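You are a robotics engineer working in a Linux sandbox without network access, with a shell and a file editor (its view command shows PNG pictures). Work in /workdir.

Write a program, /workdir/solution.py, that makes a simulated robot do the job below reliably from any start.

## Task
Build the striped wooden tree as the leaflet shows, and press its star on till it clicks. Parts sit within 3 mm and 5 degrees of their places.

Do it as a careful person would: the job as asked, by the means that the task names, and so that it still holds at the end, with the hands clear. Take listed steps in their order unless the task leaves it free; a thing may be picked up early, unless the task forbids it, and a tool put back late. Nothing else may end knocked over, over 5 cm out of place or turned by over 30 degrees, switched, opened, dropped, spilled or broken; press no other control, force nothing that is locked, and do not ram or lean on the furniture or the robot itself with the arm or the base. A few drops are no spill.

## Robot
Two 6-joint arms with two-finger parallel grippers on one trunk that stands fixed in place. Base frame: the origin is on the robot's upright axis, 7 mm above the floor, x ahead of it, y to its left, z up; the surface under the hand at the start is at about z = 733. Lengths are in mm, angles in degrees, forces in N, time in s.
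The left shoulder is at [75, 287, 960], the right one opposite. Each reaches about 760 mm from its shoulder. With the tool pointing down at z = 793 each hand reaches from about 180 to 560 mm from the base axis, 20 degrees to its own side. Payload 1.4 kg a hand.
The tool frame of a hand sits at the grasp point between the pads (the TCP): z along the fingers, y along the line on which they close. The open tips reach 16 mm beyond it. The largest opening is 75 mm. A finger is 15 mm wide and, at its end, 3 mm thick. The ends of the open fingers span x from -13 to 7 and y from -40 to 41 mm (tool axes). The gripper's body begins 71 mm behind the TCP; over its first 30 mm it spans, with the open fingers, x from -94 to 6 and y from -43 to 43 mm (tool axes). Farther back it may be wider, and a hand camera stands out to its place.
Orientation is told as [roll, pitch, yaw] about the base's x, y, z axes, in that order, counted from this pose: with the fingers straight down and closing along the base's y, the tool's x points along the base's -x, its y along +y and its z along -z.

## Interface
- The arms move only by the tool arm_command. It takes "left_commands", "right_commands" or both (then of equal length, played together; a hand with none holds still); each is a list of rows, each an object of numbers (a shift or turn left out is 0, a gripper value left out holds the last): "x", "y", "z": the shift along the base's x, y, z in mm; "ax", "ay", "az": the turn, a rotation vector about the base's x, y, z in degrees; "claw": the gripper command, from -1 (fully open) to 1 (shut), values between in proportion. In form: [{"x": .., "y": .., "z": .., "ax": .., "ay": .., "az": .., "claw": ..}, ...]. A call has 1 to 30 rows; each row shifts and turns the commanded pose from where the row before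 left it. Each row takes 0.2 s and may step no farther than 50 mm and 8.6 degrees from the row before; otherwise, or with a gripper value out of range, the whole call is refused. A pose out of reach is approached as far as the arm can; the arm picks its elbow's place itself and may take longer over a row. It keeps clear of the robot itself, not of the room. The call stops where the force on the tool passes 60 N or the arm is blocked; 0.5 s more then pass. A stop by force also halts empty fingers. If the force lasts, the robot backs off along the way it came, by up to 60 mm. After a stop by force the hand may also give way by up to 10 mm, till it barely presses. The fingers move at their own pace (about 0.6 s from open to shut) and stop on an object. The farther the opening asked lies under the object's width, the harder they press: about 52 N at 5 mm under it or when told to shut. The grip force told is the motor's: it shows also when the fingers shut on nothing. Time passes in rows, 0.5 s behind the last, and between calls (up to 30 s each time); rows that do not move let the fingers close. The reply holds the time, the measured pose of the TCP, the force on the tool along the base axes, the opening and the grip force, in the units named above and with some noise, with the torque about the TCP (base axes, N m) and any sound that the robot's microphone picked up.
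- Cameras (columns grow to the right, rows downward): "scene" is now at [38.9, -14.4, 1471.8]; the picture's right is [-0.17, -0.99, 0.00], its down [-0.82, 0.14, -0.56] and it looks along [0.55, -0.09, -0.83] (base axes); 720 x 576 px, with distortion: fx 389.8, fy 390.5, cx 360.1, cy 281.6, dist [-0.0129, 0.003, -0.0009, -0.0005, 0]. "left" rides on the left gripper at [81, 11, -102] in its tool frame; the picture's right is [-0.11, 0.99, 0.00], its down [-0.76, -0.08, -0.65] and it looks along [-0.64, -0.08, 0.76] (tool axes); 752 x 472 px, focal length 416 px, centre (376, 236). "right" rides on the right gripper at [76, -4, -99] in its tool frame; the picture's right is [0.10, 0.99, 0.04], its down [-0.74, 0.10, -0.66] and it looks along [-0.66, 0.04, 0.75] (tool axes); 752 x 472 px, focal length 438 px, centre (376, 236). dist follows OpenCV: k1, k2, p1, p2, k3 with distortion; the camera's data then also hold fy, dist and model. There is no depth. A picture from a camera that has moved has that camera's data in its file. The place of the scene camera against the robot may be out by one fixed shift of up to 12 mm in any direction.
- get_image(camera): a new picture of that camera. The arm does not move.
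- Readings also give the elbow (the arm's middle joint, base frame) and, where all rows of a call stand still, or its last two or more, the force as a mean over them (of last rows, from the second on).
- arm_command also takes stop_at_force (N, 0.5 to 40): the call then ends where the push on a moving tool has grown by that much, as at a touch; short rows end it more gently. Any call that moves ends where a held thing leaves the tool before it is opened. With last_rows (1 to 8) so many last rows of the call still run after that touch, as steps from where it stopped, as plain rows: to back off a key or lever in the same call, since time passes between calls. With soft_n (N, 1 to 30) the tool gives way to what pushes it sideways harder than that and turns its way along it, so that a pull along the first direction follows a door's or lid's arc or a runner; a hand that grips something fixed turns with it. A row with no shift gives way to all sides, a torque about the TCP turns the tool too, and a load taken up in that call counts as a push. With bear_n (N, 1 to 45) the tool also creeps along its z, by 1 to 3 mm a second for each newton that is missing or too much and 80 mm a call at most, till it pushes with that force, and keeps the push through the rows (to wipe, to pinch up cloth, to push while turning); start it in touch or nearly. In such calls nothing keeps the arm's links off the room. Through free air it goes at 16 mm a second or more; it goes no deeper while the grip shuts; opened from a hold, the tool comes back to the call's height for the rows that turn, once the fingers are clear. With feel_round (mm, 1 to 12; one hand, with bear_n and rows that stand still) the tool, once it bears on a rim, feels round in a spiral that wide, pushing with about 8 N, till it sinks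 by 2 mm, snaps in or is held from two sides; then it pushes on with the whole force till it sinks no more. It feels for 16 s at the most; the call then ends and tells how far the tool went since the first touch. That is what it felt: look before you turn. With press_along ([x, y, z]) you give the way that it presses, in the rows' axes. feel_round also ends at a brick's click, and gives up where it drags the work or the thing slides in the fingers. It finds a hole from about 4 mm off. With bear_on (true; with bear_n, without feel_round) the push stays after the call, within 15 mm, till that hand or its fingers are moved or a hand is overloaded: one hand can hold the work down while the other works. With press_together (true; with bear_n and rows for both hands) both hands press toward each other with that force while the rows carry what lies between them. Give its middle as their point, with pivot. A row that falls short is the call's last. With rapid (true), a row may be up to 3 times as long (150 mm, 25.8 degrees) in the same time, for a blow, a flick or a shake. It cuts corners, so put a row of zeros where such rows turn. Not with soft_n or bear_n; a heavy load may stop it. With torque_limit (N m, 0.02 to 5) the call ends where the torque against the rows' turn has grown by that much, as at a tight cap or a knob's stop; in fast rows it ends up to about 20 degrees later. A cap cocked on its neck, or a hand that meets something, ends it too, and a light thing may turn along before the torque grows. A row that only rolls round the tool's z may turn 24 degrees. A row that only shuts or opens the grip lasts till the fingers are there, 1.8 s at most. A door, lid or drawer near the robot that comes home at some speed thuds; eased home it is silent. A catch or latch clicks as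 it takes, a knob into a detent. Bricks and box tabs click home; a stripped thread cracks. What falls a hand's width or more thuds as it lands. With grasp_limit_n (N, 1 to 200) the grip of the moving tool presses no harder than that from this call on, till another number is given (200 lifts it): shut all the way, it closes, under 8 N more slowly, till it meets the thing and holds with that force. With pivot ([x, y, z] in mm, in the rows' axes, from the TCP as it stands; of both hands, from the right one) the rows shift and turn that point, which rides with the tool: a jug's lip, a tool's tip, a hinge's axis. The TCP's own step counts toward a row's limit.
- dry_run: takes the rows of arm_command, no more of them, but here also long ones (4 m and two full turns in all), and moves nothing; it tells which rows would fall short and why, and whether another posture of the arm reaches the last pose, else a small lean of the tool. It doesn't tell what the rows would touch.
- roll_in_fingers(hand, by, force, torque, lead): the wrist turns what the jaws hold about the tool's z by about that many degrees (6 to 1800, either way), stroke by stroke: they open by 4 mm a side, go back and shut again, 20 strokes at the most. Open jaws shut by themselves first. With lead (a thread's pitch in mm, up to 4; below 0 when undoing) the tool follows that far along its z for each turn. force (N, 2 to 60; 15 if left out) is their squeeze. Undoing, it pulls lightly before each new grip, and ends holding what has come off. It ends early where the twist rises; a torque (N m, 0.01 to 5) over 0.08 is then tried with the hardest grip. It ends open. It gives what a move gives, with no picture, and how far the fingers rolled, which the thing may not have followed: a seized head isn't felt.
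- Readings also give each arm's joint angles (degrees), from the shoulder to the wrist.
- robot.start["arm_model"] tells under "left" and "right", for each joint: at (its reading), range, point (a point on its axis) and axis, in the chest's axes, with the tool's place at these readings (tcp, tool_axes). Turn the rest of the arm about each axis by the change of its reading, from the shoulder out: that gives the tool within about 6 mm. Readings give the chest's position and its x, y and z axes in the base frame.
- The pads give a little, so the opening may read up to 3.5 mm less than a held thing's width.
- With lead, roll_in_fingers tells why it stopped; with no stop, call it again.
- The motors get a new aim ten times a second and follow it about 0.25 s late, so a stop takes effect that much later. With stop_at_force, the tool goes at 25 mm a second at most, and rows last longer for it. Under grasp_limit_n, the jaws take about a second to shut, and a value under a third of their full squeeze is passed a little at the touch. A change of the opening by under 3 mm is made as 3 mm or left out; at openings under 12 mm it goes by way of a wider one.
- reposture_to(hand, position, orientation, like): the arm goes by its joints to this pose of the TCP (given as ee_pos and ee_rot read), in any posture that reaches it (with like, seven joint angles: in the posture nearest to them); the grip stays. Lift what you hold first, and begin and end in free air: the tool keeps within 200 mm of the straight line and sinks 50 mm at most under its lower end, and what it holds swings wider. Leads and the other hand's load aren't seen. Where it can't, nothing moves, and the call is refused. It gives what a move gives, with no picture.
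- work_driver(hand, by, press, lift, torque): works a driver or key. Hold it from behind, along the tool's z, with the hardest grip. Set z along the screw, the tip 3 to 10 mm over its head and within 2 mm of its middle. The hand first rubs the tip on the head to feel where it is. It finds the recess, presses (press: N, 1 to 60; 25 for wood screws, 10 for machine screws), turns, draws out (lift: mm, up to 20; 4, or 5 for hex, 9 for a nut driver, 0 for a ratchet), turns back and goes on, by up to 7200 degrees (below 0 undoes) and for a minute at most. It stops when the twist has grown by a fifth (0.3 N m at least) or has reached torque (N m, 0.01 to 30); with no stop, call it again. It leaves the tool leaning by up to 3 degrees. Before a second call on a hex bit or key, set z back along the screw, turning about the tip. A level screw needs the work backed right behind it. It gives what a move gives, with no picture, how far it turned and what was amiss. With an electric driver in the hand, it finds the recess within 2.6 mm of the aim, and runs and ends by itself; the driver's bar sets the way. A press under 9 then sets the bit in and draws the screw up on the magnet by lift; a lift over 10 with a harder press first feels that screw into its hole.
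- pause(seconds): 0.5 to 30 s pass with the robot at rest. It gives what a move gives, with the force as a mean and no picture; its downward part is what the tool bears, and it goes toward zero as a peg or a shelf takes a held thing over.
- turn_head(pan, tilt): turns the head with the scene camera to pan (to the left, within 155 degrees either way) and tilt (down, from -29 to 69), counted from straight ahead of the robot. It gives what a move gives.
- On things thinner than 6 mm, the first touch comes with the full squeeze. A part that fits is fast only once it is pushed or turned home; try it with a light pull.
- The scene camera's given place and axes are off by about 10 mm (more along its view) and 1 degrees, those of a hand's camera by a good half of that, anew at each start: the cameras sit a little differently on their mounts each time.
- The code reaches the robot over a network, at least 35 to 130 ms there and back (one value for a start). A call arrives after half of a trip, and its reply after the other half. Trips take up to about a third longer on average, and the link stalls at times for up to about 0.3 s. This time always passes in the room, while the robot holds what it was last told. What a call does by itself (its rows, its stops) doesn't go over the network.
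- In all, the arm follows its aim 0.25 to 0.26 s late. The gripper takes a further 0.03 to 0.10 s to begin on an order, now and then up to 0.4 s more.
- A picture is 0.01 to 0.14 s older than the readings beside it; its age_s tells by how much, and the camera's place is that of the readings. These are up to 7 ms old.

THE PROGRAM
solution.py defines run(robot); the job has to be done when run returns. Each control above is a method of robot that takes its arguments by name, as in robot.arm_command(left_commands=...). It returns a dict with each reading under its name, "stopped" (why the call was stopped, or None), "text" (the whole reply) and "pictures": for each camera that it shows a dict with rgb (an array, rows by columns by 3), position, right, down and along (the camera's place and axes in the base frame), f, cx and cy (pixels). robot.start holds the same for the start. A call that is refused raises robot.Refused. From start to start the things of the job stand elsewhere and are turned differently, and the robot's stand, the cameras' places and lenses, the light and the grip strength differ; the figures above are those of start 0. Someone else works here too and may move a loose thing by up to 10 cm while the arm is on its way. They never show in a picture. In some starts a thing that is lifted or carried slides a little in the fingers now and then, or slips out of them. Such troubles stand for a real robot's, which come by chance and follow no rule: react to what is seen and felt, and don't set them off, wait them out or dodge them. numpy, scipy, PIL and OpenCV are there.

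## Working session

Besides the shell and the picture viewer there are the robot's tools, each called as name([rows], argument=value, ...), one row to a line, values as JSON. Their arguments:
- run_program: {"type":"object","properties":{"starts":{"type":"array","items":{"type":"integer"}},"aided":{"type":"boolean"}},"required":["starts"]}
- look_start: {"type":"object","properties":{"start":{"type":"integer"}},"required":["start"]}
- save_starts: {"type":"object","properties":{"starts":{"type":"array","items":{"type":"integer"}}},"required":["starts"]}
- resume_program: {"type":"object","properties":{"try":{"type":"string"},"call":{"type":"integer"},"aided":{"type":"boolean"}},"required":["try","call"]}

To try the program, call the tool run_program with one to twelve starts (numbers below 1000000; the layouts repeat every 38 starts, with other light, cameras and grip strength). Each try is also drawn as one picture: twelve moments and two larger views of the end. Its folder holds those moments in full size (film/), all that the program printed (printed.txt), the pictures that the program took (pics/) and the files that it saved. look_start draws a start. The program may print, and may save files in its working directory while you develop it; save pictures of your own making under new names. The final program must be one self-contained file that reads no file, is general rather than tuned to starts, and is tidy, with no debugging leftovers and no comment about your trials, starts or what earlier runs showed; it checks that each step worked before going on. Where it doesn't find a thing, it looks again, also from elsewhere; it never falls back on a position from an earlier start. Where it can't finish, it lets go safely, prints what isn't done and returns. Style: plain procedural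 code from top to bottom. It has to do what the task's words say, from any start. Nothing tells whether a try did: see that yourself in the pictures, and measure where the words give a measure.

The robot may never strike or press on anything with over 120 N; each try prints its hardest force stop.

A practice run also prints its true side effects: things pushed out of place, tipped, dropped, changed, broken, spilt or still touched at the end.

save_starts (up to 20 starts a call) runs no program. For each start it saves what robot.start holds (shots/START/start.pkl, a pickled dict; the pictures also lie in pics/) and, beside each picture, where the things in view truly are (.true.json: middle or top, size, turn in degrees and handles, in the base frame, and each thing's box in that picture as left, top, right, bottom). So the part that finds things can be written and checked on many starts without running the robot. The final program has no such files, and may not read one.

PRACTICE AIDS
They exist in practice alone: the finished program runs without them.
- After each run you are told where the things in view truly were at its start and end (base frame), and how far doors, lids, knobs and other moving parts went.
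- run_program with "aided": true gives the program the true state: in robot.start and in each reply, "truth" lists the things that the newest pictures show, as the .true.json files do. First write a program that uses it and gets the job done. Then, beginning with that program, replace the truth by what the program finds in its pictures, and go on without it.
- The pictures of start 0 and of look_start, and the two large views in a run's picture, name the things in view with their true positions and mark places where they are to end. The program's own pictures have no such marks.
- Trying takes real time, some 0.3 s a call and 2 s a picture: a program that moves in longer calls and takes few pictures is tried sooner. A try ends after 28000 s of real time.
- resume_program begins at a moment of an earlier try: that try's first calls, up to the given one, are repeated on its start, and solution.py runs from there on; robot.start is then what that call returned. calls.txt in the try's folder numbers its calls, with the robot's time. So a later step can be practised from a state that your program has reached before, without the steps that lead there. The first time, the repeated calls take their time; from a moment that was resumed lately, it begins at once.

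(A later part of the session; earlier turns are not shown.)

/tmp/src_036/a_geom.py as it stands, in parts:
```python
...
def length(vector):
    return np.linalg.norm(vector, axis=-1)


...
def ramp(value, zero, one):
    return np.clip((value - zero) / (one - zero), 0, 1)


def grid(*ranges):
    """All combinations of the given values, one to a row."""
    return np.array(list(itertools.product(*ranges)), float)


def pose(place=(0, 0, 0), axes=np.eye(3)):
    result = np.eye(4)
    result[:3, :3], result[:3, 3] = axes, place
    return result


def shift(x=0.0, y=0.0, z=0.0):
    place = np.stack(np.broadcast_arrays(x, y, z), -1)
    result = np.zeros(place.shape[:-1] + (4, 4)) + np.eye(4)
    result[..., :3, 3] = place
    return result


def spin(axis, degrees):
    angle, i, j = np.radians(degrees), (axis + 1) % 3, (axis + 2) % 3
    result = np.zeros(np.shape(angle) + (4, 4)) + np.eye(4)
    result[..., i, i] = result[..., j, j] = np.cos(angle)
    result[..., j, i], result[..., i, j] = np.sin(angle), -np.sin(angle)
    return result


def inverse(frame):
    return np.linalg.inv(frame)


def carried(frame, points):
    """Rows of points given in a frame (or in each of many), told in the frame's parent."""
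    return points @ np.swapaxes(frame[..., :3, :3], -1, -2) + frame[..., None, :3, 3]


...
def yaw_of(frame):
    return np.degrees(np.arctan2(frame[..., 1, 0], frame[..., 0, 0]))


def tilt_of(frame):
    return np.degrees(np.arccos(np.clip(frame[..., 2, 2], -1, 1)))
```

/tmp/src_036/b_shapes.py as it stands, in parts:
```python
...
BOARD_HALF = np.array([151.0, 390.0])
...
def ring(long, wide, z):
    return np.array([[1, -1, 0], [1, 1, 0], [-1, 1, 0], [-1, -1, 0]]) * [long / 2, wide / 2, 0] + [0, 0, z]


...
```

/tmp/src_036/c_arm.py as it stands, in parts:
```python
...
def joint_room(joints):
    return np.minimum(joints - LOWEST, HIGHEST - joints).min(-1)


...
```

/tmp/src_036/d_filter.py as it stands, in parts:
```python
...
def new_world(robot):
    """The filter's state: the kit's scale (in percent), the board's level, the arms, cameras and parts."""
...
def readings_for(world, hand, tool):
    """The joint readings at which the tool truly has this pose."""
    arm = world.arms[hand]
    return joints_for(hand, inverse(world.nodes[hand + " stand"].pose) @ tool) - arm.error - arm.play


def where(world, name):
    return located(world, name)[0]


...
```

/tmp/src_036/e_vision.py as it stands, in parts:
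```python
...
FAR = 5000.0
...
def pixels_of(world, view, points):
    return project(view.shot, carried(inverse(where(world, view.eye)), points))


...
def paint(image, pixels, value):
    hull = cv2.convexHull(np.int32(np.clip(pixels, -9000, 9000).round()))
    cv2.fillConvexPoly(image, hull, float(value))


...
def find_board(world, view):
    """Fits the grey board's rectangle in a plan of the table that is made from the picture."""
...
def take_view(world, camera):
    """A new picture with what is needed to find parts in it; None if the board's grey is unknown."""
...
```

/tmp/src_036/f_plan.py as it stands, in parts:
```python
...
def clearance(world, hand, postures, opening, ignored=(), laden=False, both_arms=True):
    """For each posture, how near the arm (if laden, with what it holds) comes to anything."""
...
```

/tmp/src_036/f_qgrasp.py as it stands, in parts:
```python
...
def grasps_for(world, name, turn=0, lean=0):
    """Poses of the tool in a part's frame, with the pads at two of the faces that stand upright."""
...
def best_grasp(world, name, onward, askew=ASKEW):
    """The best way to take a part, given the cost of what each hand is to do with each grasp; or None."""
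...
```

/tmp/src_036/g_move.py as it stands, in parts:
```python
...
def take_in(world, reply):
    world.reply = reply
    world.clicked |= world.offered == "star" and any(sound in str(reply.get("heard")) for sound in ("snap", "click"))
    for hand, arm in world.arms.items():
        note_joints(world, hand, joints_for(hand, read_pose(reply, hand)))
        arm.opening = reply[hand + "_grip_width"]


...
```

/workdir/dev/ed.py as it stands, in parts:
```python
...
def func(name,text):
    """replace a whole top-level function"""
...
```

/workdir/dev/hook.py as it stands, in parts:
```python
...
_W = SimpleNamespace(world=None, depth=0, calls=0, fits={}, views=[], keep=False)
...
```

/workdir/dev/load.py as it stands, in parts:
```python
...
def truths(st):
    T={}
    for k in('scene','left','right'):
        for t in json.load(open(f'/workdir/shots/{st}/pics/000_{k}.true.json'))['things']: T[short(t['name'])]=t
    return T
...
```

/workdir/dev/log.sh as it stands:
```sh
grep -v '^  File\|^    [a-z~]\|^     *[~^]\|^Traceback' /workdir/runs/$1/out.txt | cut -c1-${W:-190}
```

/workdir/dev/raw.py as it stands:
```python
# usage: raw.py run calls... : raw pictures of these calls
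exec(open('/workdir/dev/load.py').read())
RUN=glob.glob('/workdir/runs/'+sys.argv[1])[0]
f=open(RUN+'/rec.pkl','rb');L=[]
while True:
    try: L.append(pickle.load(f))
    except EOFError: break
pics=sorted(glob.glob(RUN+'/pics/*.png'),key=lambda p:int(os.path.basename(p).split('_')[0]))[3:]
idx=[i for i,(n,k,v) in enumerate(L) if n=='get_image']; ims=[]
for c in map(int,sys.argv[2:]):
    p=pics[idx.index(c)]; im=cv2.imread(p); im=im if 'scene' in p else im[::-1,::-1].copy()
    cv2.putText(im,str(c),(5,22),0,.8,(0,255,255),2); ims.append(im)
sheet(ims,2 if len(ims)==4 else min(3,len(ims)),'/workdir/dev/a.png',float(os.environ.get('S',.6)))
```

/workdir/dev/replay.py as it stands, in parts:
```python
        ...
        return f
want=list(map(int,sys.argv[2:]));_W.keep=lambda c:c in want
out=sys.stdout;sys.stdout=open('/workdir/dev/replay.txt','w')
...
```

View /workdir/dev/a.png

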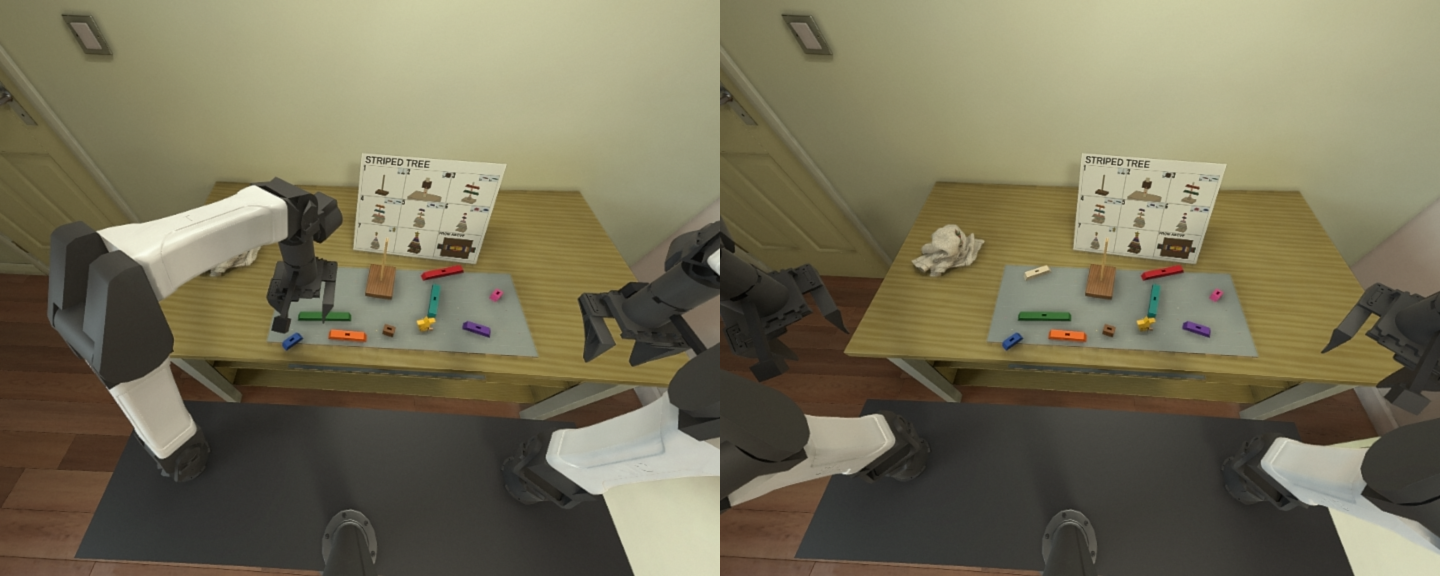

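```bash
cd /workdir && cat > dev/t26.py <<'E'
exec(open('/workdir/dev/load.py').read())
def first_view(RUN):
    f=open(RUN+'/rec.pkl','rb');L=[pickle.load(f) for _ in range(8)]
    pics=sorted(glob.glob(RUN+'/pics/*.png'),key=lambda p:int(os.path.basename(p).split('_')[0]))[3:]
    w=new_world(SimpleNamespace(start=L[0][2]))
    for n,k,v in L[1:]:
        if n=='get_image':
            assert k['camera']=='scene'
            v['pictures']['scene']['rgb']=cv2.imread(pics[0])[...,::-1].copy(); w.robot.get_image=lambda camera:v; return w
        take_in(w,v)
if __name__=='__main__':
    w=first_view('/workdir/runs/036_start306')
    t0=tones
    def tones(i,g):
        print(g, i[120,130], i[110,90]); r=t0(i,g); print(r[1][120,130],r[2][120,130]); return r
    take_view(w,'scene')
E
python dev/t26.py; ls shots | wc -l; ls shots | tr '\n' ' '; W=150 sh dev/log.sh 036_start334 | awk '$1>=225 && $1<=246 || $1>290'; W=150 sh dev/log.sh 036_start334 | head -20
```

```text
[132.   127.78  98.67] [138.39 144.44 126.69] [136.51 141.1  125.51]
0.16687761 0.23598014
78
0 1 10 11 12 13 134 14 15 16 17 18 19 2 20 21 22 23 24 25 26 27 28 29 3 30 31 32 33 34 35 36 37 38 39 4 40 41 42 43 44 45 46 47 48 49 5 50 51 52 53 54 55 56 57 58 59 6 60 61 62 63 64 65 66 67 68 69 7 70 71 72 73 74 75 8 9 96 Trying again: the teal part is not at the fingers
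 225   404  forget teal
 226   404  look left 5 !pink:0.22/1 
 230   417 look scene 9 !red:0.54/1 !trunk:0.41/0 
 230   417 approach left orange
 232   421  forget orange
 233   421  look left 3  
 233   421  search left orange False 
 233   421  forget orange
 233   421  SETBACK the orange part is not where it was
Trying again: the orange part is not where it was
 235   424 look scene 9 !red:0.50/1 
 235   424 search scene orange True (array([210.8, 396.7, 753.9]), 11, 1)
 235   424 approach left orange
 237   428  forget orange
 238   428  look left 3  
 238   428  search left orange False 
 238   428  forget orange
 238   428  SETBACK the orange part is not where it was
Trying again: the orange part is not where it was
 240   432 look scene 9 !red:0.45/2 
 240   432 search scene orange True (array([210.7, 396.7, 753.9]), 11, 1)
 240   432 approach left orange
 242   437  forget orange
 243   437  look left 1  
 243   437  search left orange False 
 243   437  forget orange
 243   437  SETBACK the orange part is not where it was
Trying again: the orange part is not where it was
 245   440 look scene 8 !green:0.58/0 !red:0.53/1 
 245   440 search scene orange True (array([210.7, 396.7, 753.9]), 11, 1)
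 245   440 approach left orange
Trying again: the orange part is not where it was
Trying again: the orange part is not where it was
Trying again: the orange part is not where it was
Trying again: the orange part is not where it was
Trying again: the orange part is not where it was
Trying again: the orange part is not where it was
Trying again: the orange part is not where it was
Trying again: the orange part is not where it was
Trying again: the orange part is not where it was
 292   519  forget orange
 293   519  look left 1  
 293   519  search left orange False 
 293   519  forget orange
 293   519  SETBACK the orange part is not where it was
Trying again: the orange part is not where it was
 295   523 look scene 9 !red:0.50/1 
 295   523 search scene orange True (array([210.7, 397.2, 754. ]), 11, 1)
 295   523 approach left orange
 297   528  forget orange
 298   528  look left 1  
 298   528  search left orange True (array([216.5, 395.8, 728.6]), 11, 12)
 298   528  SETBACK the orange part lies elsewhere than was thought
Trying again: the orange part lies elsewhere than was thought
 300   532 look scene 9 !red:0.46/1 !orange:0.14/5 
 300   532 search scene orange True (array([210.1, 397.8, 753.9]), 11, 1)
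 300   532 approach left orange
 302   536  forget orange
 303   536  look left 3  
 303   536  search left orange False 
 303   536  forget orange
 303   536  SETBACK the orange part is not where it was
Trying again: the orange part is not where it was
 305   539 look scene 8 !green:0.58/0 !red:0.42/1 
 305   539 search scene orange True (array([210. , 397.9, 753.9]), 11, 1)
 305   539 approach left orange
 307   544  forget orange
 308   544  look left 1  
 308   544  search left orange False 
 308   544  forget orange
 308   544  SETBACK the orange part is not where it was
Trying again: the orange part is not where it was
Not done; not on the tree: orange, cream, purple, blue, pink, star
   3    10 look scene 0  
   3    10 search scene orange False 
   3    10 calibrate
   6    16  look left 6  
   6    16  search left orange False 
   9    21  look left 7  
   9    21  search left orange False 
  12    26  look left 6 !green:0.44/4 
  12    26  search left orange False 
  15    31  look left 8  
  15    31  search left orange False 
  19    40  look right 7  
  19    40  search right orange False 
  22    44  look right 4  
  22    44  search right orange False 
  25    50  look right 4  
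  25    50  search right orange False 
  28    55  look right 10  
  28    55  search right orange False 
  30    60 look scene 10  
```

```bash
cd /workdir && python dev/replay.py 036_start334 230 233 238 243
```

```text
(no output)
```

View /workdir/dev/a.png

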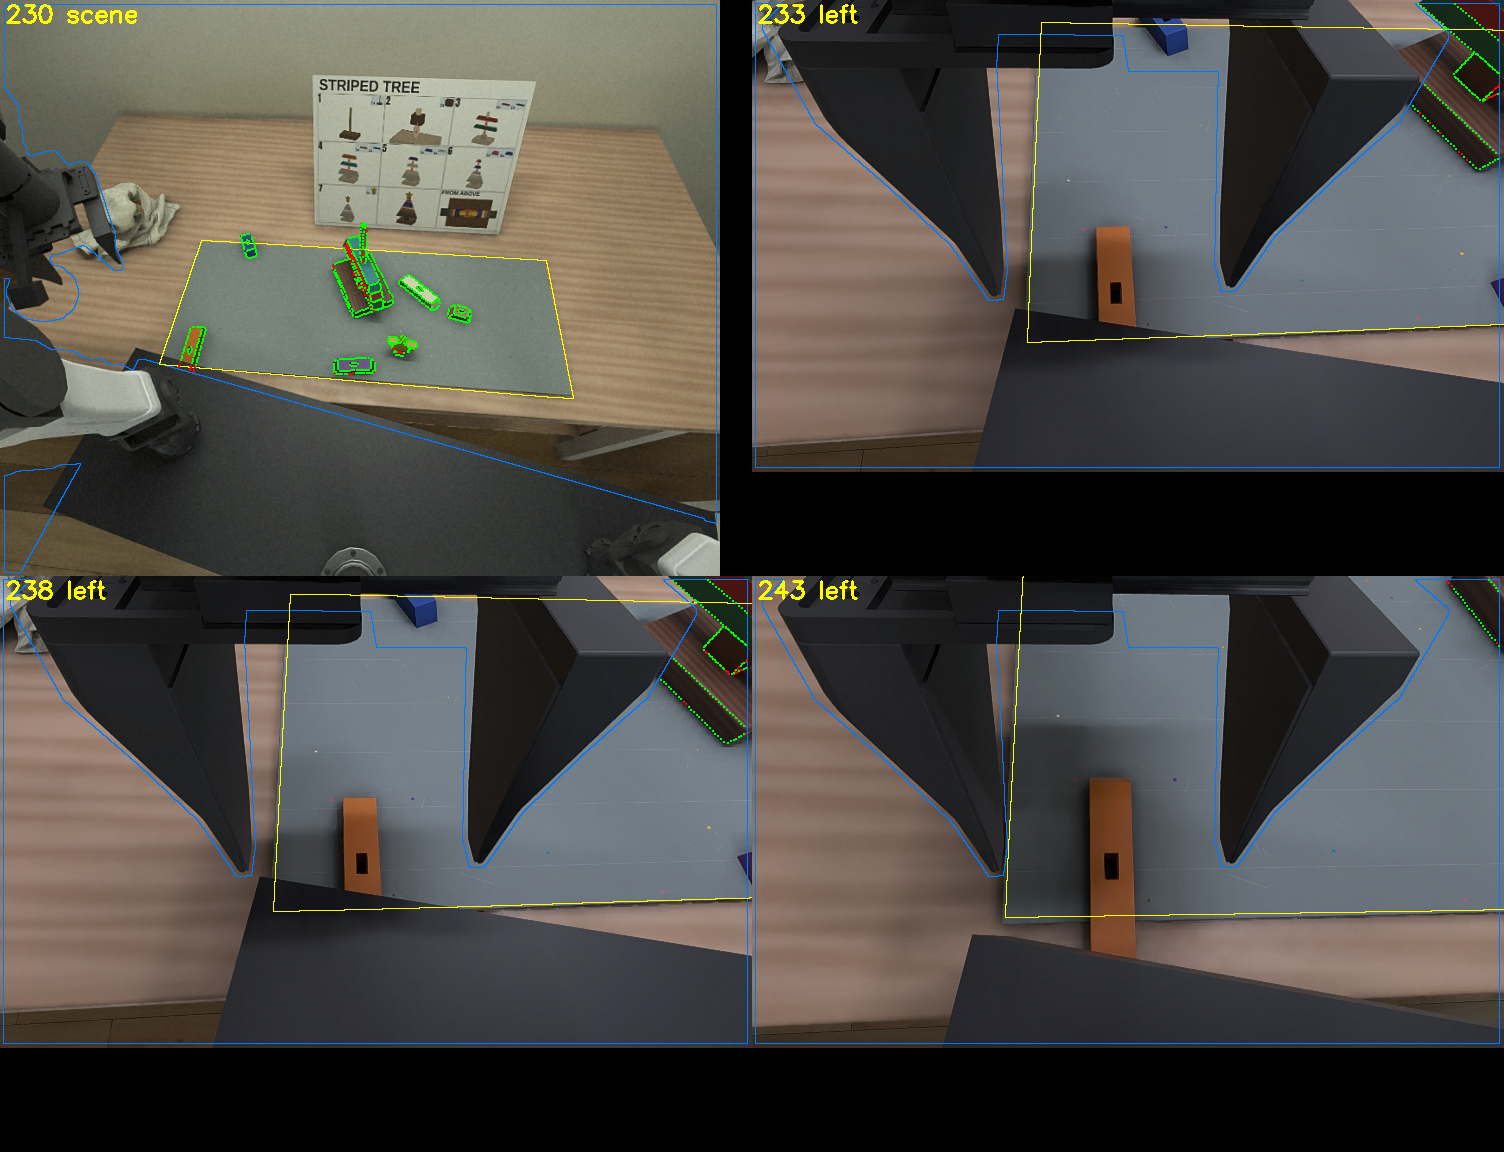

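```bash
cd /workdir && W=150 sh dev/log.sh 036_start327 | awk '$1>=448 && $1<=512' | grep -v Trying; W=150 sh dev/log.sh 036_start327 | awk '$1<448' | grep pink | head; python dev/replay.py 036_start327 457 459 461 468 471 473 485 488 490
```

```text
 448   772  forget blue
 449   772  look right 8  
 453   785 look scene 11  
 453   785 approach right pink
 456   791  look right 1  
 457   792  fingers 44 43.8 0.1
 459   794  look right 1  
 460   797  slid [-0.7  2.1  1.2  0.3 -0.3  0.2] F [-2.7, -1.0, 0.4]
 461   797  look right 0 !pink:0.44/60 
 462   800  SETBACK the pink part is not at the fingers
 465   806 look scene 9 !pink:0.11/0 !cream:0.57/13 
 465   806 search scene pink True (array([ 663.6, -310.7,  747.8]), 150, 3)
 465   806 make_way pink
 465   806  move pink
 465   806  drag pink
 465   806   approach right pink
 467   814    forget pink
 468   814    look right 1  
 468   814    search right pink True (array([ 668.5, -317.7,  742.8]), 148, 0)
 469   816    fingers 0 0.0 41.5
 472   822    look right 1  
 473   826    slid [ 0.5 -0.9  0.2  0.2  0.2 -0.3] F [-1.5, -0.5, 1.6]
 474   826    look right 1  
 475   828    settled right True [-0.4  0.7 -1.7  0.2  1.5  0. ]
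 476   830   slid [ 4.4  3.   7.7  0.5 -0.9 -0. ] F [-0.5, -0.8, 2.0]
 477   836   slid [ 1.  -1.7 -1.9  0.6 -0.6 -0.3] F [1.1, -0.3, -0.8]
 478   838   forget pink
 482   848 look scene 10  
 482   848 search scene pink True (array([ 662.1, -310.8,  747.8]), 149, 2)
 482   848 make_way pink
 482   848  move pink
 482   848  drag pink
 482   848   approach right pink
 484   856    forget pink
 485   856    look right 0  
 485   856    search right pink True (array([ 668.4, -317.3,  744.9]), 148, 1)
 486   858    fingers 0 0.0 45.2
 489   865    look right 1  
 490   869    slid [ 1.3 -1.5 -0.1  0.1  0.2  0.3] F [-1.8, 0.1, 2.0]
 491   869    look right 1  
 492   870    settled right True [-0.4 -0.9 -1.3 -0.   1.2 -0.4]
 493   872   slid [ 5.2 -2.5  9.5 -0.2 -1.6 -0.5] F [-0.5, 0.1, 1.4]
 494   878   slid [ 2.  -1.9 -0.7  0.3 -0.2 -0.1] F [0.1, 0.1, -1.1]
 495   881   forget pink
 499   891 look scene 10  
 499   891 search scene pink True (array([ 653.7, -301. ,  765.2]), 145, 175)
 499   891 make_way pink
 499   891  move pink
 499   891  drag pink
 499   891   approach right pink
 501   898    forget pink
 502   898    look right 4  
 502   898    search right pink False 
 502   898    forget pink
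 502   898    SETBACK the pink part is not where it was
 504   903 look scene 10  
 504   903 search scene pink True (array([ 653.6, -301.2,  765.2]), 145, 175)
 504   903 make_way pink
 504   903  move pink
 504   903  drag pink
 504   903   approach right pink
 506   910    forget pink
 507   910    look right 0  
 507   910    search right pink True (array([ 670. , -313.2,  744.4]), 139, 0)
 507   910    SETBACK the pink part lies elsewhere than was thought
 509   916 look scene 11  
 509   916 make_way pink
 509   916  move pink
 509   916  drag pink
 509   916  SETBACK the pink part lies where it can't be taken
 510   916 look scene 11  
 510   916 make_way pink
 510   916  move pink
 510   916  drag pink
 510   916  SETBACK the pink part lies where it can't be taken
 511   916 look scene 11  
 511   916 make_way pink
 511   916  move pink
 511   916  drag pink
 511   916  SETBACK the pink part lies where it can't be taken
 512   916 look scene 11  
 512   916 make_way pink
 512   916  move pink
 512   916  drag pink
 512   916  SETBACK the pink part lies where it can't be taken
```

```bash
cd /workdir && S=.62 python dev/raw.py 036_start327 459 461 468 474 491 502
```

```text
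(no output)
```

View /workdir/dev/a.png

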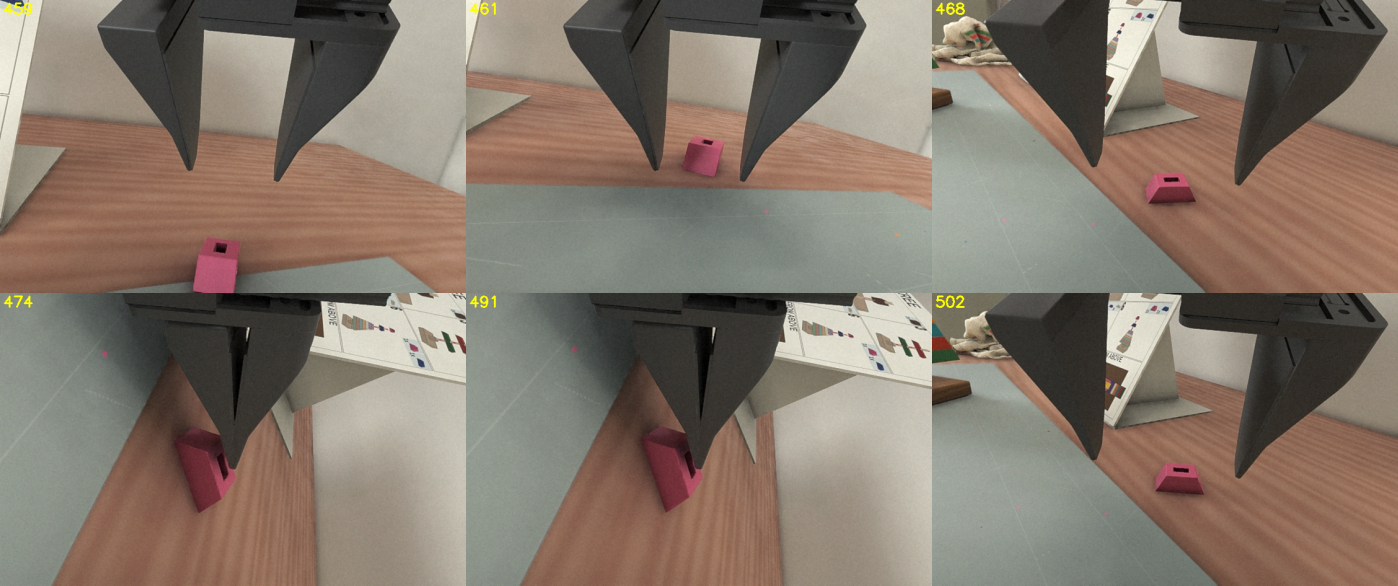

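```bash
cd /workdir && cat > dev/t27.py <<'E'
import sys; sys.argv=['x','036_start327','509']
exec(open('/workdir/dev/replay.py').read())
w.robot=None; w.reply={k:v for k,v in w.reply.items() if k!='pictures'}
pickle.dump(w,open('/workdir/dev/w327.pkl','wb'))
E
python dev/t27.py; tail -3 dev/replay.txt; cat > dev/t28.py <<'E'
exec(open('/workdir/dev/load.py').read())
w=pickle.load(open('/workdir/dev/w327.pkl','rb')); w.setbacks=0
print(where(w,'pink'),w.level,w.nodes['right stand'].pose[:3,3],w.arms['right'].error)
g=grasps_for(w,'pink'); T=where(w,'pink')@g; q=readings_for(w,'right',T)
i=np.argsort(-joint_room(q))[:5]
for k in i: print(q[k], T[k][:3,3], 180-tilt_of(T[k]), clearance(w,'right',q[k][None],44,ignored=['pink','table'],both_arms=False))
for yaw in (0,30,60,90):
  for dz in (0,-6):
    for x in range(700,540,-5):
        w.nodes['pink'].pose=shift(x,-310,w.level+dz)@spin(Z,yaw)
        p=best_grasp(w,'pink',lambda h,g:np.zeros(len(g)))
        if p: print(yaw,dz,x,p.cost);break
E
python dev/t28.py; grep -h -A12 "drag " runs/03[16]_*/out.txt | grep -E "drag|slid|search" | cut -c1-120 | head -50
```

```text
 509   916  drag pink
 509   916  SETBACK the pink part lies where it can't be taken
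Trying again: the pink part lies where it can't be taken
[[  -0.76   -0.65    0.01  668.98]
 [   0.65   -0.76   -0.01 -311.51]
 [   0.01   -0.      1.    743.37]
 [   0.      0.      0.      1.  ]] 747.83200268482 [ 9.27 -5.52  1.25] [-0.13  0.13  0.76  1.52 -1.29 -2.37]
[  6.29  64.05  63.69  14.97 122.42  38.95] [ 661.69 -305.32  761.53] 45.40323375612405 [-21.01]
[  6.14  64.39  63.01  15.23 122.33  38.8 ] [ 663.21 -306.61  761.51] 45.40323375612405 [-22.48]
[  5.98  64.74  62.33  15.49 122.25  38.65] [ 664.73 -307.91  761.49] 45.40323375612405 [-23.95]
[  5.82  65.09  61.63  15.76 122.16  38.5 ] [ 666.26 -309.2   761.47] 45.40323375612405 [-25.42]
[  5.67  65.45  60.92  16.04 122.07  38.36] [ 667.78 -310.5   761.45] 45.40323375612405 [-26.89]
0 0 655 11.868568645799948
0 -6 650 1.8705368837919907
30 0 655 14.539077375334207
30 -6 650 8.689537254116914
60 0 650 14.845304083971469
60 -6 635 7.87053688379204
90 0 635 14.260510308910627
90 -6 635 14.806968400087639
 286   526  drag cream
 293   544    slid [ 1.7  0.2  2.2 -0.1 -0.2  0.2] F [0.8, 0.7, 0.1]
 297   548   slid [ 8.8 -3.3 12.8 -0.2 -1.5  0.1] F [-0.8, 0.3, 9.8]
 299   557   slid [11.1 -8.1  2.4 -1.3 -2.2 -0.6] F [2.7, -1.7, 0.7]
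 304   568 search scene cream True (array([546.3, 105.7, 739. ]), 77, 3)
 454   826  drag pink
 461   839    search right pink True (array([ 186.3, -239.6,  740.6]), 2, 1)
 193   364  drag teal
 199   375    search right teal True (array([ 459. , -388.1,  748.5]), 171, 1)
 465   806  drag pink
 468   814    search right pink True (array([ 668.5, -317.7,  742.8]), 148, 0)
 473   826    slid [ 0.5 -0.9  0.2  0.2  0.2 -0.3] F [-1.5, -0.5, 1.6]
 476   830   slid [ 4.4  3.   7.7  0.5 -0.9 -0. ] F [-0.5, -0.8, 2.0]
 477   836   slid [ 1.  -1.7 -1.9  0.6 -0.6 -0.3] F [1.1, -0.3, -0.8]
 482   848  drag pink
 485   856    search right pink True (array([ 668.4, -317.3,  744.9]), 148, 1)
 490   869    slid [ 1.3 -1.5 -0.1  0.1  0.2  0.3] F [-1.8, 0.1, 2.0]
 493   872   slid [ 5.2 -2.5  9.5 -0.2 -1.6 -0.5] F [-0.5, 0.1, 1.4]
 494   878   slid [ 2.  -1.9 -0.7  0.3 -0.2 -0.1] F [0.1, 0.1, -1.1]
 499   891  drag pink
 502   898    search right pink False 
 504   903 search scene pink True (array([ 653.6, -301.2,  765.2]), 145, 175)
 504   903  drag pink
 507   910    search right pink True (array([ 670. , -313.2,  744.4]), 139, 0)
 509   916  drag pink
 510   916  drag pink
 511   916  drag pink
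 512   916  drag pink
 513   916  drag pink
 514   916  drag pink
 515   916  drag pink
 516   916  drag pink
 517   916  drag pink
 518   916  drag pink
 519   916  drag pink
 520   916  drag pink
 521   916  drag pink
 393   681  drag pink
 396   689    search right pink True (array([ 470.2, -207.8,  732.7]), 128, 1)
 190   352  drag teal
 197   370    slid [ 1.3 -1.9  3.   0.  -0.2 -0.3] F [0.6, 1.1, 0.6]
 204   378   slid [-0.4 -0.1 14.1 -0.6 -0.3 -0.1] F [-3.1, -0.5, 6.5]
 205   382   slid [ 9.8 -4.9 14.3 -1.3 -2.7 -0.6] F [0.0, -1.5, 2.6]
 210   394 search scene teal True (array([ 495.9, -126.7,  739.8]), 93, 5)
```

```bash
cd /workdir && cat > dev/t29.py <<'E'
exec(open('/workdir/dev/load.py').read())
R=[]
for st in sorted(map(int,os.listdir('/workdir/shots'))):
    T=truths(st)
    if 'leaflet' in T and 'board' in T:
        if not R: print(T['leaflet'],T['board'])
        b,l=T['board'],T['leaflet']
        k=[k for k in b if 'turn' in k][0]
        B=shift(*b['middle'])@spin(Z,b[k]+90)
        R.append([st,*carried(inverse(B),np.array([l['middle']]))[0],l[k]-b[k],*l['size']])
R=np.array(R);print(len(R));print(R.min(0),R.max(0),R.mean(0),R.std(0),sep='\n'); print(R[R[:,1].argsort()][:8])
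E
python dev/t29.py
```

```text
{'name': 'tree leaflet', 'centre': [632.0, -56.0, 867.0], 'size': [420.0, 193.0, 265.0], 'yaw': -94.0, 'tilt': 0, 'foot_top_z': [735.0, 1000.0], 'box': [306, 238, 742, 472]} {'name': 'tree parts board', 'centre': [323.0, -89.0, 742.0], 'size': [758.0, 294.0, 14.0], 'yaw': -89.0, 'tilt': 0, 'foot_top_z': [735.0, 749.0], 'box': [22, 0, 752, 209]}Traceback (most recent call last):
  File "/workdir/dev/t29.py", line 8, in <module>
    k=[k for k in b if 'turn' in k][0]
      ~~~~~~~~~~~~~~~~~~~~~~~~~~~~~^^^
IndexError: list index out of range
```

```bash
cd /workdir && sed -i "s/k=\[k for k in b if 'turn' in k\]\[0\]/k='yaw'/; s/'middle'/'centre'/g" dev/t29.py; python dev/t29.py | tail -13
```

```text
31
[   1.   -240.24  -98.95  125.   -187.    420.    193.    265.  ]
[ 74.   328.92  87.46 285.     8.   420.   193.   265.  ]
[ 39.   271.05   2.82 135.68 -12.23 420.   193.   265.  ]
[ 22.14 134.86  56.59  39.22  46.1    0.     0.     0.  ]
[[  26.   -240.24   18.05  285.   -187.    420.    193.    265.  ]
 [  64.   -240.24   18.05  285.   -187.    420.    193.    265.  ]
 [  47.    280.82  -42.5   125.      0.    420.    193.    265.  ]
 [   9.    280.82  -42.5   125.      0.    420.    193.    265.  ]
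 [  22.    282.63   29.62  125.     -3.    420.    193.    265.  ]
 [  60.    282.63   29.62  125.     -3.    420.    193.    265.  ]
 [  56.    291.73  -98.95  126.     -7.    420.    193.    265.  ]
 [  18.    291.73  -98.95  126.     -7.    420.    193.    265.  ]]
```

```bash
cd /workdir && cat > dev/t30.py <<'E'
import sys; sys.argv=['x','036_start327','472','474','478']
s=open('/workdir/dev/replay.py').read()
s=s.replace("want=list(","""_t0=take_in
def take_in(w,r):
    _t0(w,r)
    if 470<_W.calls<479 and w.nodes['pink'].pose is not None:
        T=where(w,'right'); print(_W.calls,(inverse(where(w,'pink'))@T@shift(z=15.5))[:3,3],T[:3,2],T[:3,0],where(w,'pink')[:3,3],r['right_force'],file=sys.stderr)
want=list(""")
exec(s)
E
python dev/t30.py
```

```text
471 [22.9 11.2 82.1] [ 0.9 -0.1 -0.4] [-0.1 -1.   0. ] [ 668.5 -317.7  742.8] [-0.3, 0.4, 0.9]
473 [ 0.8  0.7 23.2] [ 0.9 -0.1 -0.4] [-0.1 -1.   0. ] [ 668.4 -315.3  741.9] [-1.5, -0.5, 1.6]
475 [ 2.7 -0.1 19.9] [ 0.9 -0.1 -0.4] [-0.1 -1.   0.1] [ 667.2 -318.   741.9] [-0.4, 0.0, -0.4]
476 [ 5.8 -8.1 17.8] [ 0.9 -0.  -0.4] [-0. -1. -0.] [ 667.2 -318.   741.9] [-0.5, -0.8, 2.0]
477 [66.5 33.   7.8] [ 0.9 -0.  -0.4] [-0. -1. -0.] [ 667.2 -318.   741.9] [1.1, -0.3, -0.8]
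478 [79.8 43.4 44.6] [ 0.9 -0.  -0.4] [-0. -1. -0.] [ 667.2 -318.   741.9] [1.1, 0.7, -1.6]
```

View /workdir/dev/a.png

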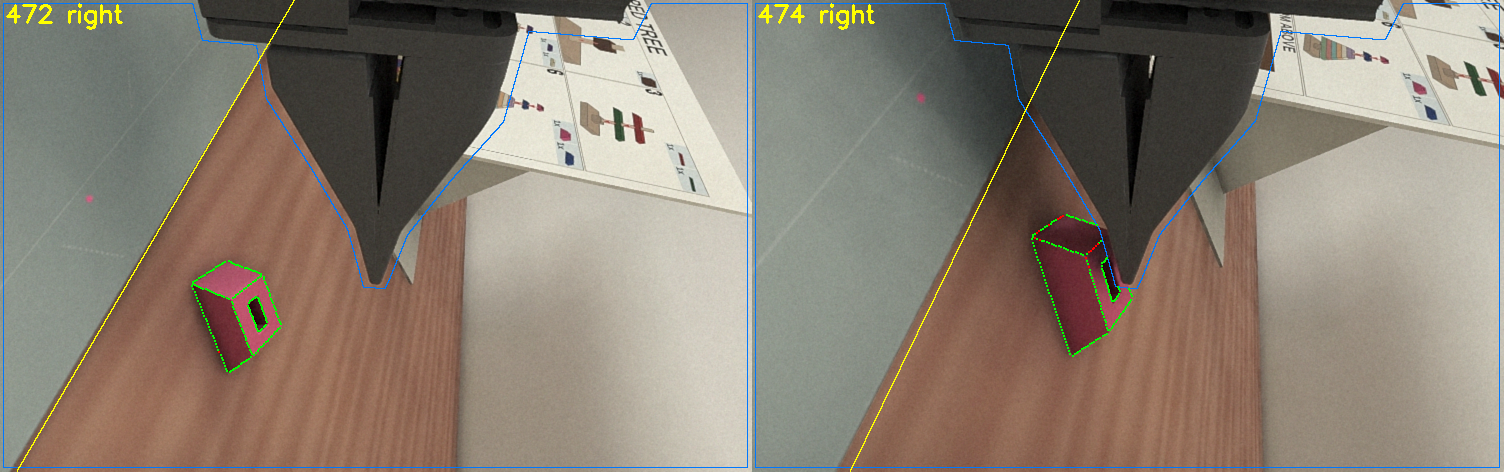

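```bash
cd /workdir && cat dev/ed.py && cat > /tmp/e1.py <<'E'
exec(open('/workdir/dev/ed.py').read())
func('find_board','''def find_board(world, view):
    """Fits the grey board's rectangle in a plan of the table that is made from the picture."""
    cell = 5.0
    xs, ys = np.arange(-100, 1000, cell), np.arange(-750, 750, cell)
    points = grid(xs, ys, [world.level]).reshape(len(xs), len(ys), 3)
    pixels = np.float32(pixels_of(world, view, points))
    plan = cv2.remap(view.image, pixels, None, cv2.INTER_LINEAR)
    free = cv2.remap(view.cover, pixels, None, cv2.INTER_NEAREST) == FAR
    patches = [free & (length(points[..., :2] - spot) < 70) for spot in grid((330, 410, 490), (-130, 130))]
    best = 0.3
    for patch in filter(np.any, patches):
        _, saturation, brightness = tones(plan, np.median(plan[patch], 0))
        alike = ramp(saturation, 0.2, 0.1) * ramp(abs(brightness + 0.1), 0.6, 0.4)
        gain = cv2.GaussianBlur(np.float32((alike - 0.5) * free), (0, 0), 3)
        for yaw in np.arange(-60, 60, 1.5):
            stencil = np.zeros((161, 181), np.float32)
            paint(stencil, carried(spin(Z, yaw), ring(*2 * BOARD_HALF, 0))[:, [Y, X]] / cell + [90, 80], 1)
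            border = cv2.dilate(stencil, np.ones((21, 21))) - stencil
            scores = cv2.matchTemplate(gain, stencil / stencil.sum() - border / border.sum(), cv2.TM_CCORR)
            _, score, _, (column, row) = cv2.minMaxLoc(scores)
            if score > best:
                best, world.board = score, shift(xs[row + 80], ys[column + 90]) @ spin(Z, yaw)
    return world.board is not None
''')
E
python /tmp/e1.py; cat > dev/t31.py <<'E'
__name__='x'
exec(open('/workdir/dev/t26.py').read())
from multiprocessing import Pool
B={}
for st in sorted(map(int,os.listdir('/workdir/shots'))):
    T=truths(st)
    if 'board' in T: B[st%38]=T['board']
mm=cv2.minMaxLoc;S=[]
def mml(x): r=mm(x);S.append(r[1]);return r
cv2.minMaxLoc=mml
seen=set()
for RUN in sorted(glob.glob('/workdir/runs/*_start*'))[::-1]:
    try:
        st=int(RUN.split('start')[1])
        if st in seen: continue
        w=first_view(RUN)
    except Exception as e: continue
    seen.add(st);S.clear();t=time.time();take_view(w,'scene');b=B.get(st%38)
    print(st,w.board is not None and (w.board[:2,3],round(float(yaw_of(w.board)))),b and w.board is not None and np.r_[w.board[:2,3]-b['centre'][:2],(yaw_of(w.board)-b['yaw'])%180-90],np.array(S).reshape(-1,80).max(1),'%.1f'%(time.time()-t))
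E
python dev/t31.py
```

```text
import glob
def rep(a,b,n=1):
    hits=[(f,open(f).read()) for f in sorted(glob.glob('/workdir/src/*.py'))]
    hits=[(f,s) for f,s in hits if a in s]
    c=sum(s.count(a) for f,s in hits)
    if c==0 or (n and c!=n): print('!!! MATCHES',c,repr(a[:90]));return
    for f,s in hits: open(f,'w').write(s.replace(a,b))
def func(name,text):
    """replace a whole top-level function"""
    import re
    for f in sorted(glob.glob('/workdir/src/*.py')):
        s=open(f).read();m=re.search(r'^def %s\(.*?(?=\n\n\n|\Z)'%name,s,re.S|re.M)
        if m:
            t=text.strip('\n');rest=s[m.end():]
            if not t: s=(s[:m.start()].rstrip('\n')+(rest or '\n'))
            else: s=s[:m.start()]+t+(rest or '\n')
            open(f,'w').write(s);return
    print('!!! NO FUNC',name)
341 (array([440., -30.]), 2) [10.  -5.  -0.5] [0.67 0.67 0.67 0.67 0.67 0.67] 0.9
340 (array([415.,  65.]), 2) [ 6.  -5.  -0.5] [0.69 0.69 0.69 0.69 0.69 0.69] 0.9
339 (array([495., -45.]), 6) [ 9. -9.  1.] [0.07 0.14 0.65 0.65 0.65 0.65] 0.9
338 (array([305.,  85.]), 3) [-23.   3.  -1.] [0.52 0.53 0.52 0.11 0.1  0.31] 0.9
335 (array([450., -10.]), 4) [  4.  -15.    0.5] [0.04 0.7  0.7  0.7  0.7  0.7 ] 0.9
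334 (array([425.,  85.]), 9) [ 37. -15.  -2.] [0.6  0.6  0.6  0.6  0.59 0.07] 0.9
333 (array([480.,  -5.]), 6) [16.  2.  0.] [0.07 0.2  0.64 0.64 0.65 0.64] 0.9
327 (array([480., -50.]), -2) [ 6.  -3.   0.5] [0.15 0.13 0.66 0.66 0.66 0.66] 0.9
307 (array([380.,  90.]), 2) [-7.  -5.  -0.5] [0.69 0.69 0.69 0.69 0.69 0.1 ] 0.9
306 (array([ 510., -125.]), -2) [10.  -6.  -1.5] [0.39 0.06 0.65 0.65 0.65 0.65] 0.9
299 (array([495.,   0.]), -3) [20. 40. -1.] [0.63 0.   0.63 0.64 0.64 0.64] 0.9
298 (array([380., -45.]), -10) [19.  19.  -0.5] [0.56 0.56 0.56 0.56 0.55 0.56] 0.9
293 (array([450.,  -5.]), 3) [10. -4.  0.] [0.24 0.67 0.67 0.67 0.67 0.67] 0.9
292 (array([450., -90.]), -38) [-45.   48.   -0.5] [0.62 0.04 0.62 0.03 0.62 0.62] 0.9
291 (array([445.,   0.]), -9) [10.  7. -2.] [0.12 0.15 0.62 0.61 0.62 0.62] 0.9
289 (array([465., -45.]), -2) [-9.   2.   0.5] [0.64 0.64 0.65 0.65 0.65 0.65] 1.0
285 (array([415.,  40.]), 12) [10. -6. -2.] [0.59 0.6  0.6  0.6  0.59 0.18] 1.0
283 (array([420.,  25.]), 10) [ -4.  -11.    0.5] [0.68 0.68 0.67 0.67 0.67 0.67] 1.0
272 (array([380.,   5.]), -12) [12.  4.  2.] [0.56 0.56 0.56 0.56 0.38 0.56] 1.0
269 (array([380., 105.]), 2) [-7.  10.  -0.5] [0.67 0.67 0.67 0.68 0.68 0.13] 1.0
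262 (array([325.,  90.]), 4) [-3.   8.   0.5] [0.54 0.54 0.54 0.11 0.52 0.23] 1.0
256 (array([445.,  40.]), -3) [-14.  18.  -1.] [0.69 0.54 0.69 0.68 0.68 0.68] 1.0
252 (array([ 365., -115.]), -4) [-9.  -9.   0.5] [0.6  0.59 0.15 0.59 0.24 0.59] 0.9
250 (array([400., -20.]), -9) [ 0.  0. -1.] [0.56 0.57 0.56 0.56 0.56 0.58] 0.9
249 (array([480.,  15.]), -2) [20.  -3.   0.5] [0.15 0.17 0.68 0.72 0.72 0.72] 0.9
244 (array([490., -80.]), 9) [14. -5.  2.] [0.2  0.49 0.65 0.46 0.38 0.64] 1.0
243 (array([445.,  15.]), -12) [-6.  2.  0.] [0.68 0.06 0.68 0.68 0.68 0.68] 1.0
240 (array([355.,  90.]), 10) [-13.   -1.   -2.5] [0.59 0.59 0.59 0.24 0.59 0.11] 1.0
230 (array([ 515., -120.]), -2) [15.  -1.  -1.5] [0.07 0.24 0.66 0.66 0.66 0.66] 1.0
229 (array([330., -90.]), 2) [ 7.  -1.   0.5] [0.52 0.52 0.18 0.53 0.31 0.15] 1.0
212 (array([415.,  -5.]), -9) [15. 15. -1.] [0.6  0.61 0.59 0.61 0.6  0.61] 1.0
203 (array([440., -55.]), -2) [ 9.  -7.   0.5] [0.6  0.65 0.65 0.65 0.64 0.65] 1.0
201 (array([ 350., -145.]), -10) [-4.  10.   0.5] [0.54 0.54 0.14 0.54 0.22 0.54] 1.0
199 (array([425.,  45.]), 9) [  1. -11.   1.] [0.57 0.57 0.57 0.56 0.59 0.18] 1.0
197 (array([430.,  55.]), 4) [ 3.  16.   0.5] [0.68 0.69 0.68 0.68 0.68 0.09] 0.9
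195 (array([445.,   5.]), -4) [-5.  -1.  -0.5] [0.66 0.66 0.67 0.66 0.64 0.66] 0.9
9 (array([435.,  65.]), 6) [11.  9. -2.] [0.6  0.61 0.61 0.6  0.62 0.12] 1.0
7 (array([450.,  20.]), 4) [ 23.  -19.    0.5] [0.33 0.68 0.68 0.68 0.68 0.67] 1.0
5 (array([460.,  10.]), -3) [10.  4.  1.] [0.65 0.65 0.65 0.66 0.66 0.66] 0.9
3 (array([395., 105.]), 2) [ 8.  10.  -0.5] [0.69 0.69 0.69 0.69 0.69 0.29] 0.9
22 (array([405., -10.]), -7) [ 5.  10.   0.5] [0.61 0.61 0.6  0.61 0.61 0.61] 0.9
13 (array([400., -40.]), -2) [-31.    8.    0.5] [0.66 0.65 0.66 0.65 0.66 0.66] 0.9
19 (array([405.,  30.]), 15) [  0. -16.   1.] [0.62 0.62 0.62 0.62 0.62 0.31] 0.9
11 (array([ 355., -160.]), -10) [ 1.  -5.   0.5] [0.57 0.57 0.07 0.57 0.08 0.57] 0.9Traceback (most recent call last):
  File "/workdir/dev/t31.py", line 18, in <module>
    seen.add(st);S.clear();t=time.time();take_view(w,'scene');b=B.get(st%38)
                                         ~~~~~~~~~^^^^^^^^^^^
  File "/workdir/src/e_vision.py", line 142, in take_view
    shot = world.robot.get_image(camera=camera)["pictures"][camera]
           ^^^^^^^^^^^
AttributeError: 'NoneType' object has no attribute 'robot'
```

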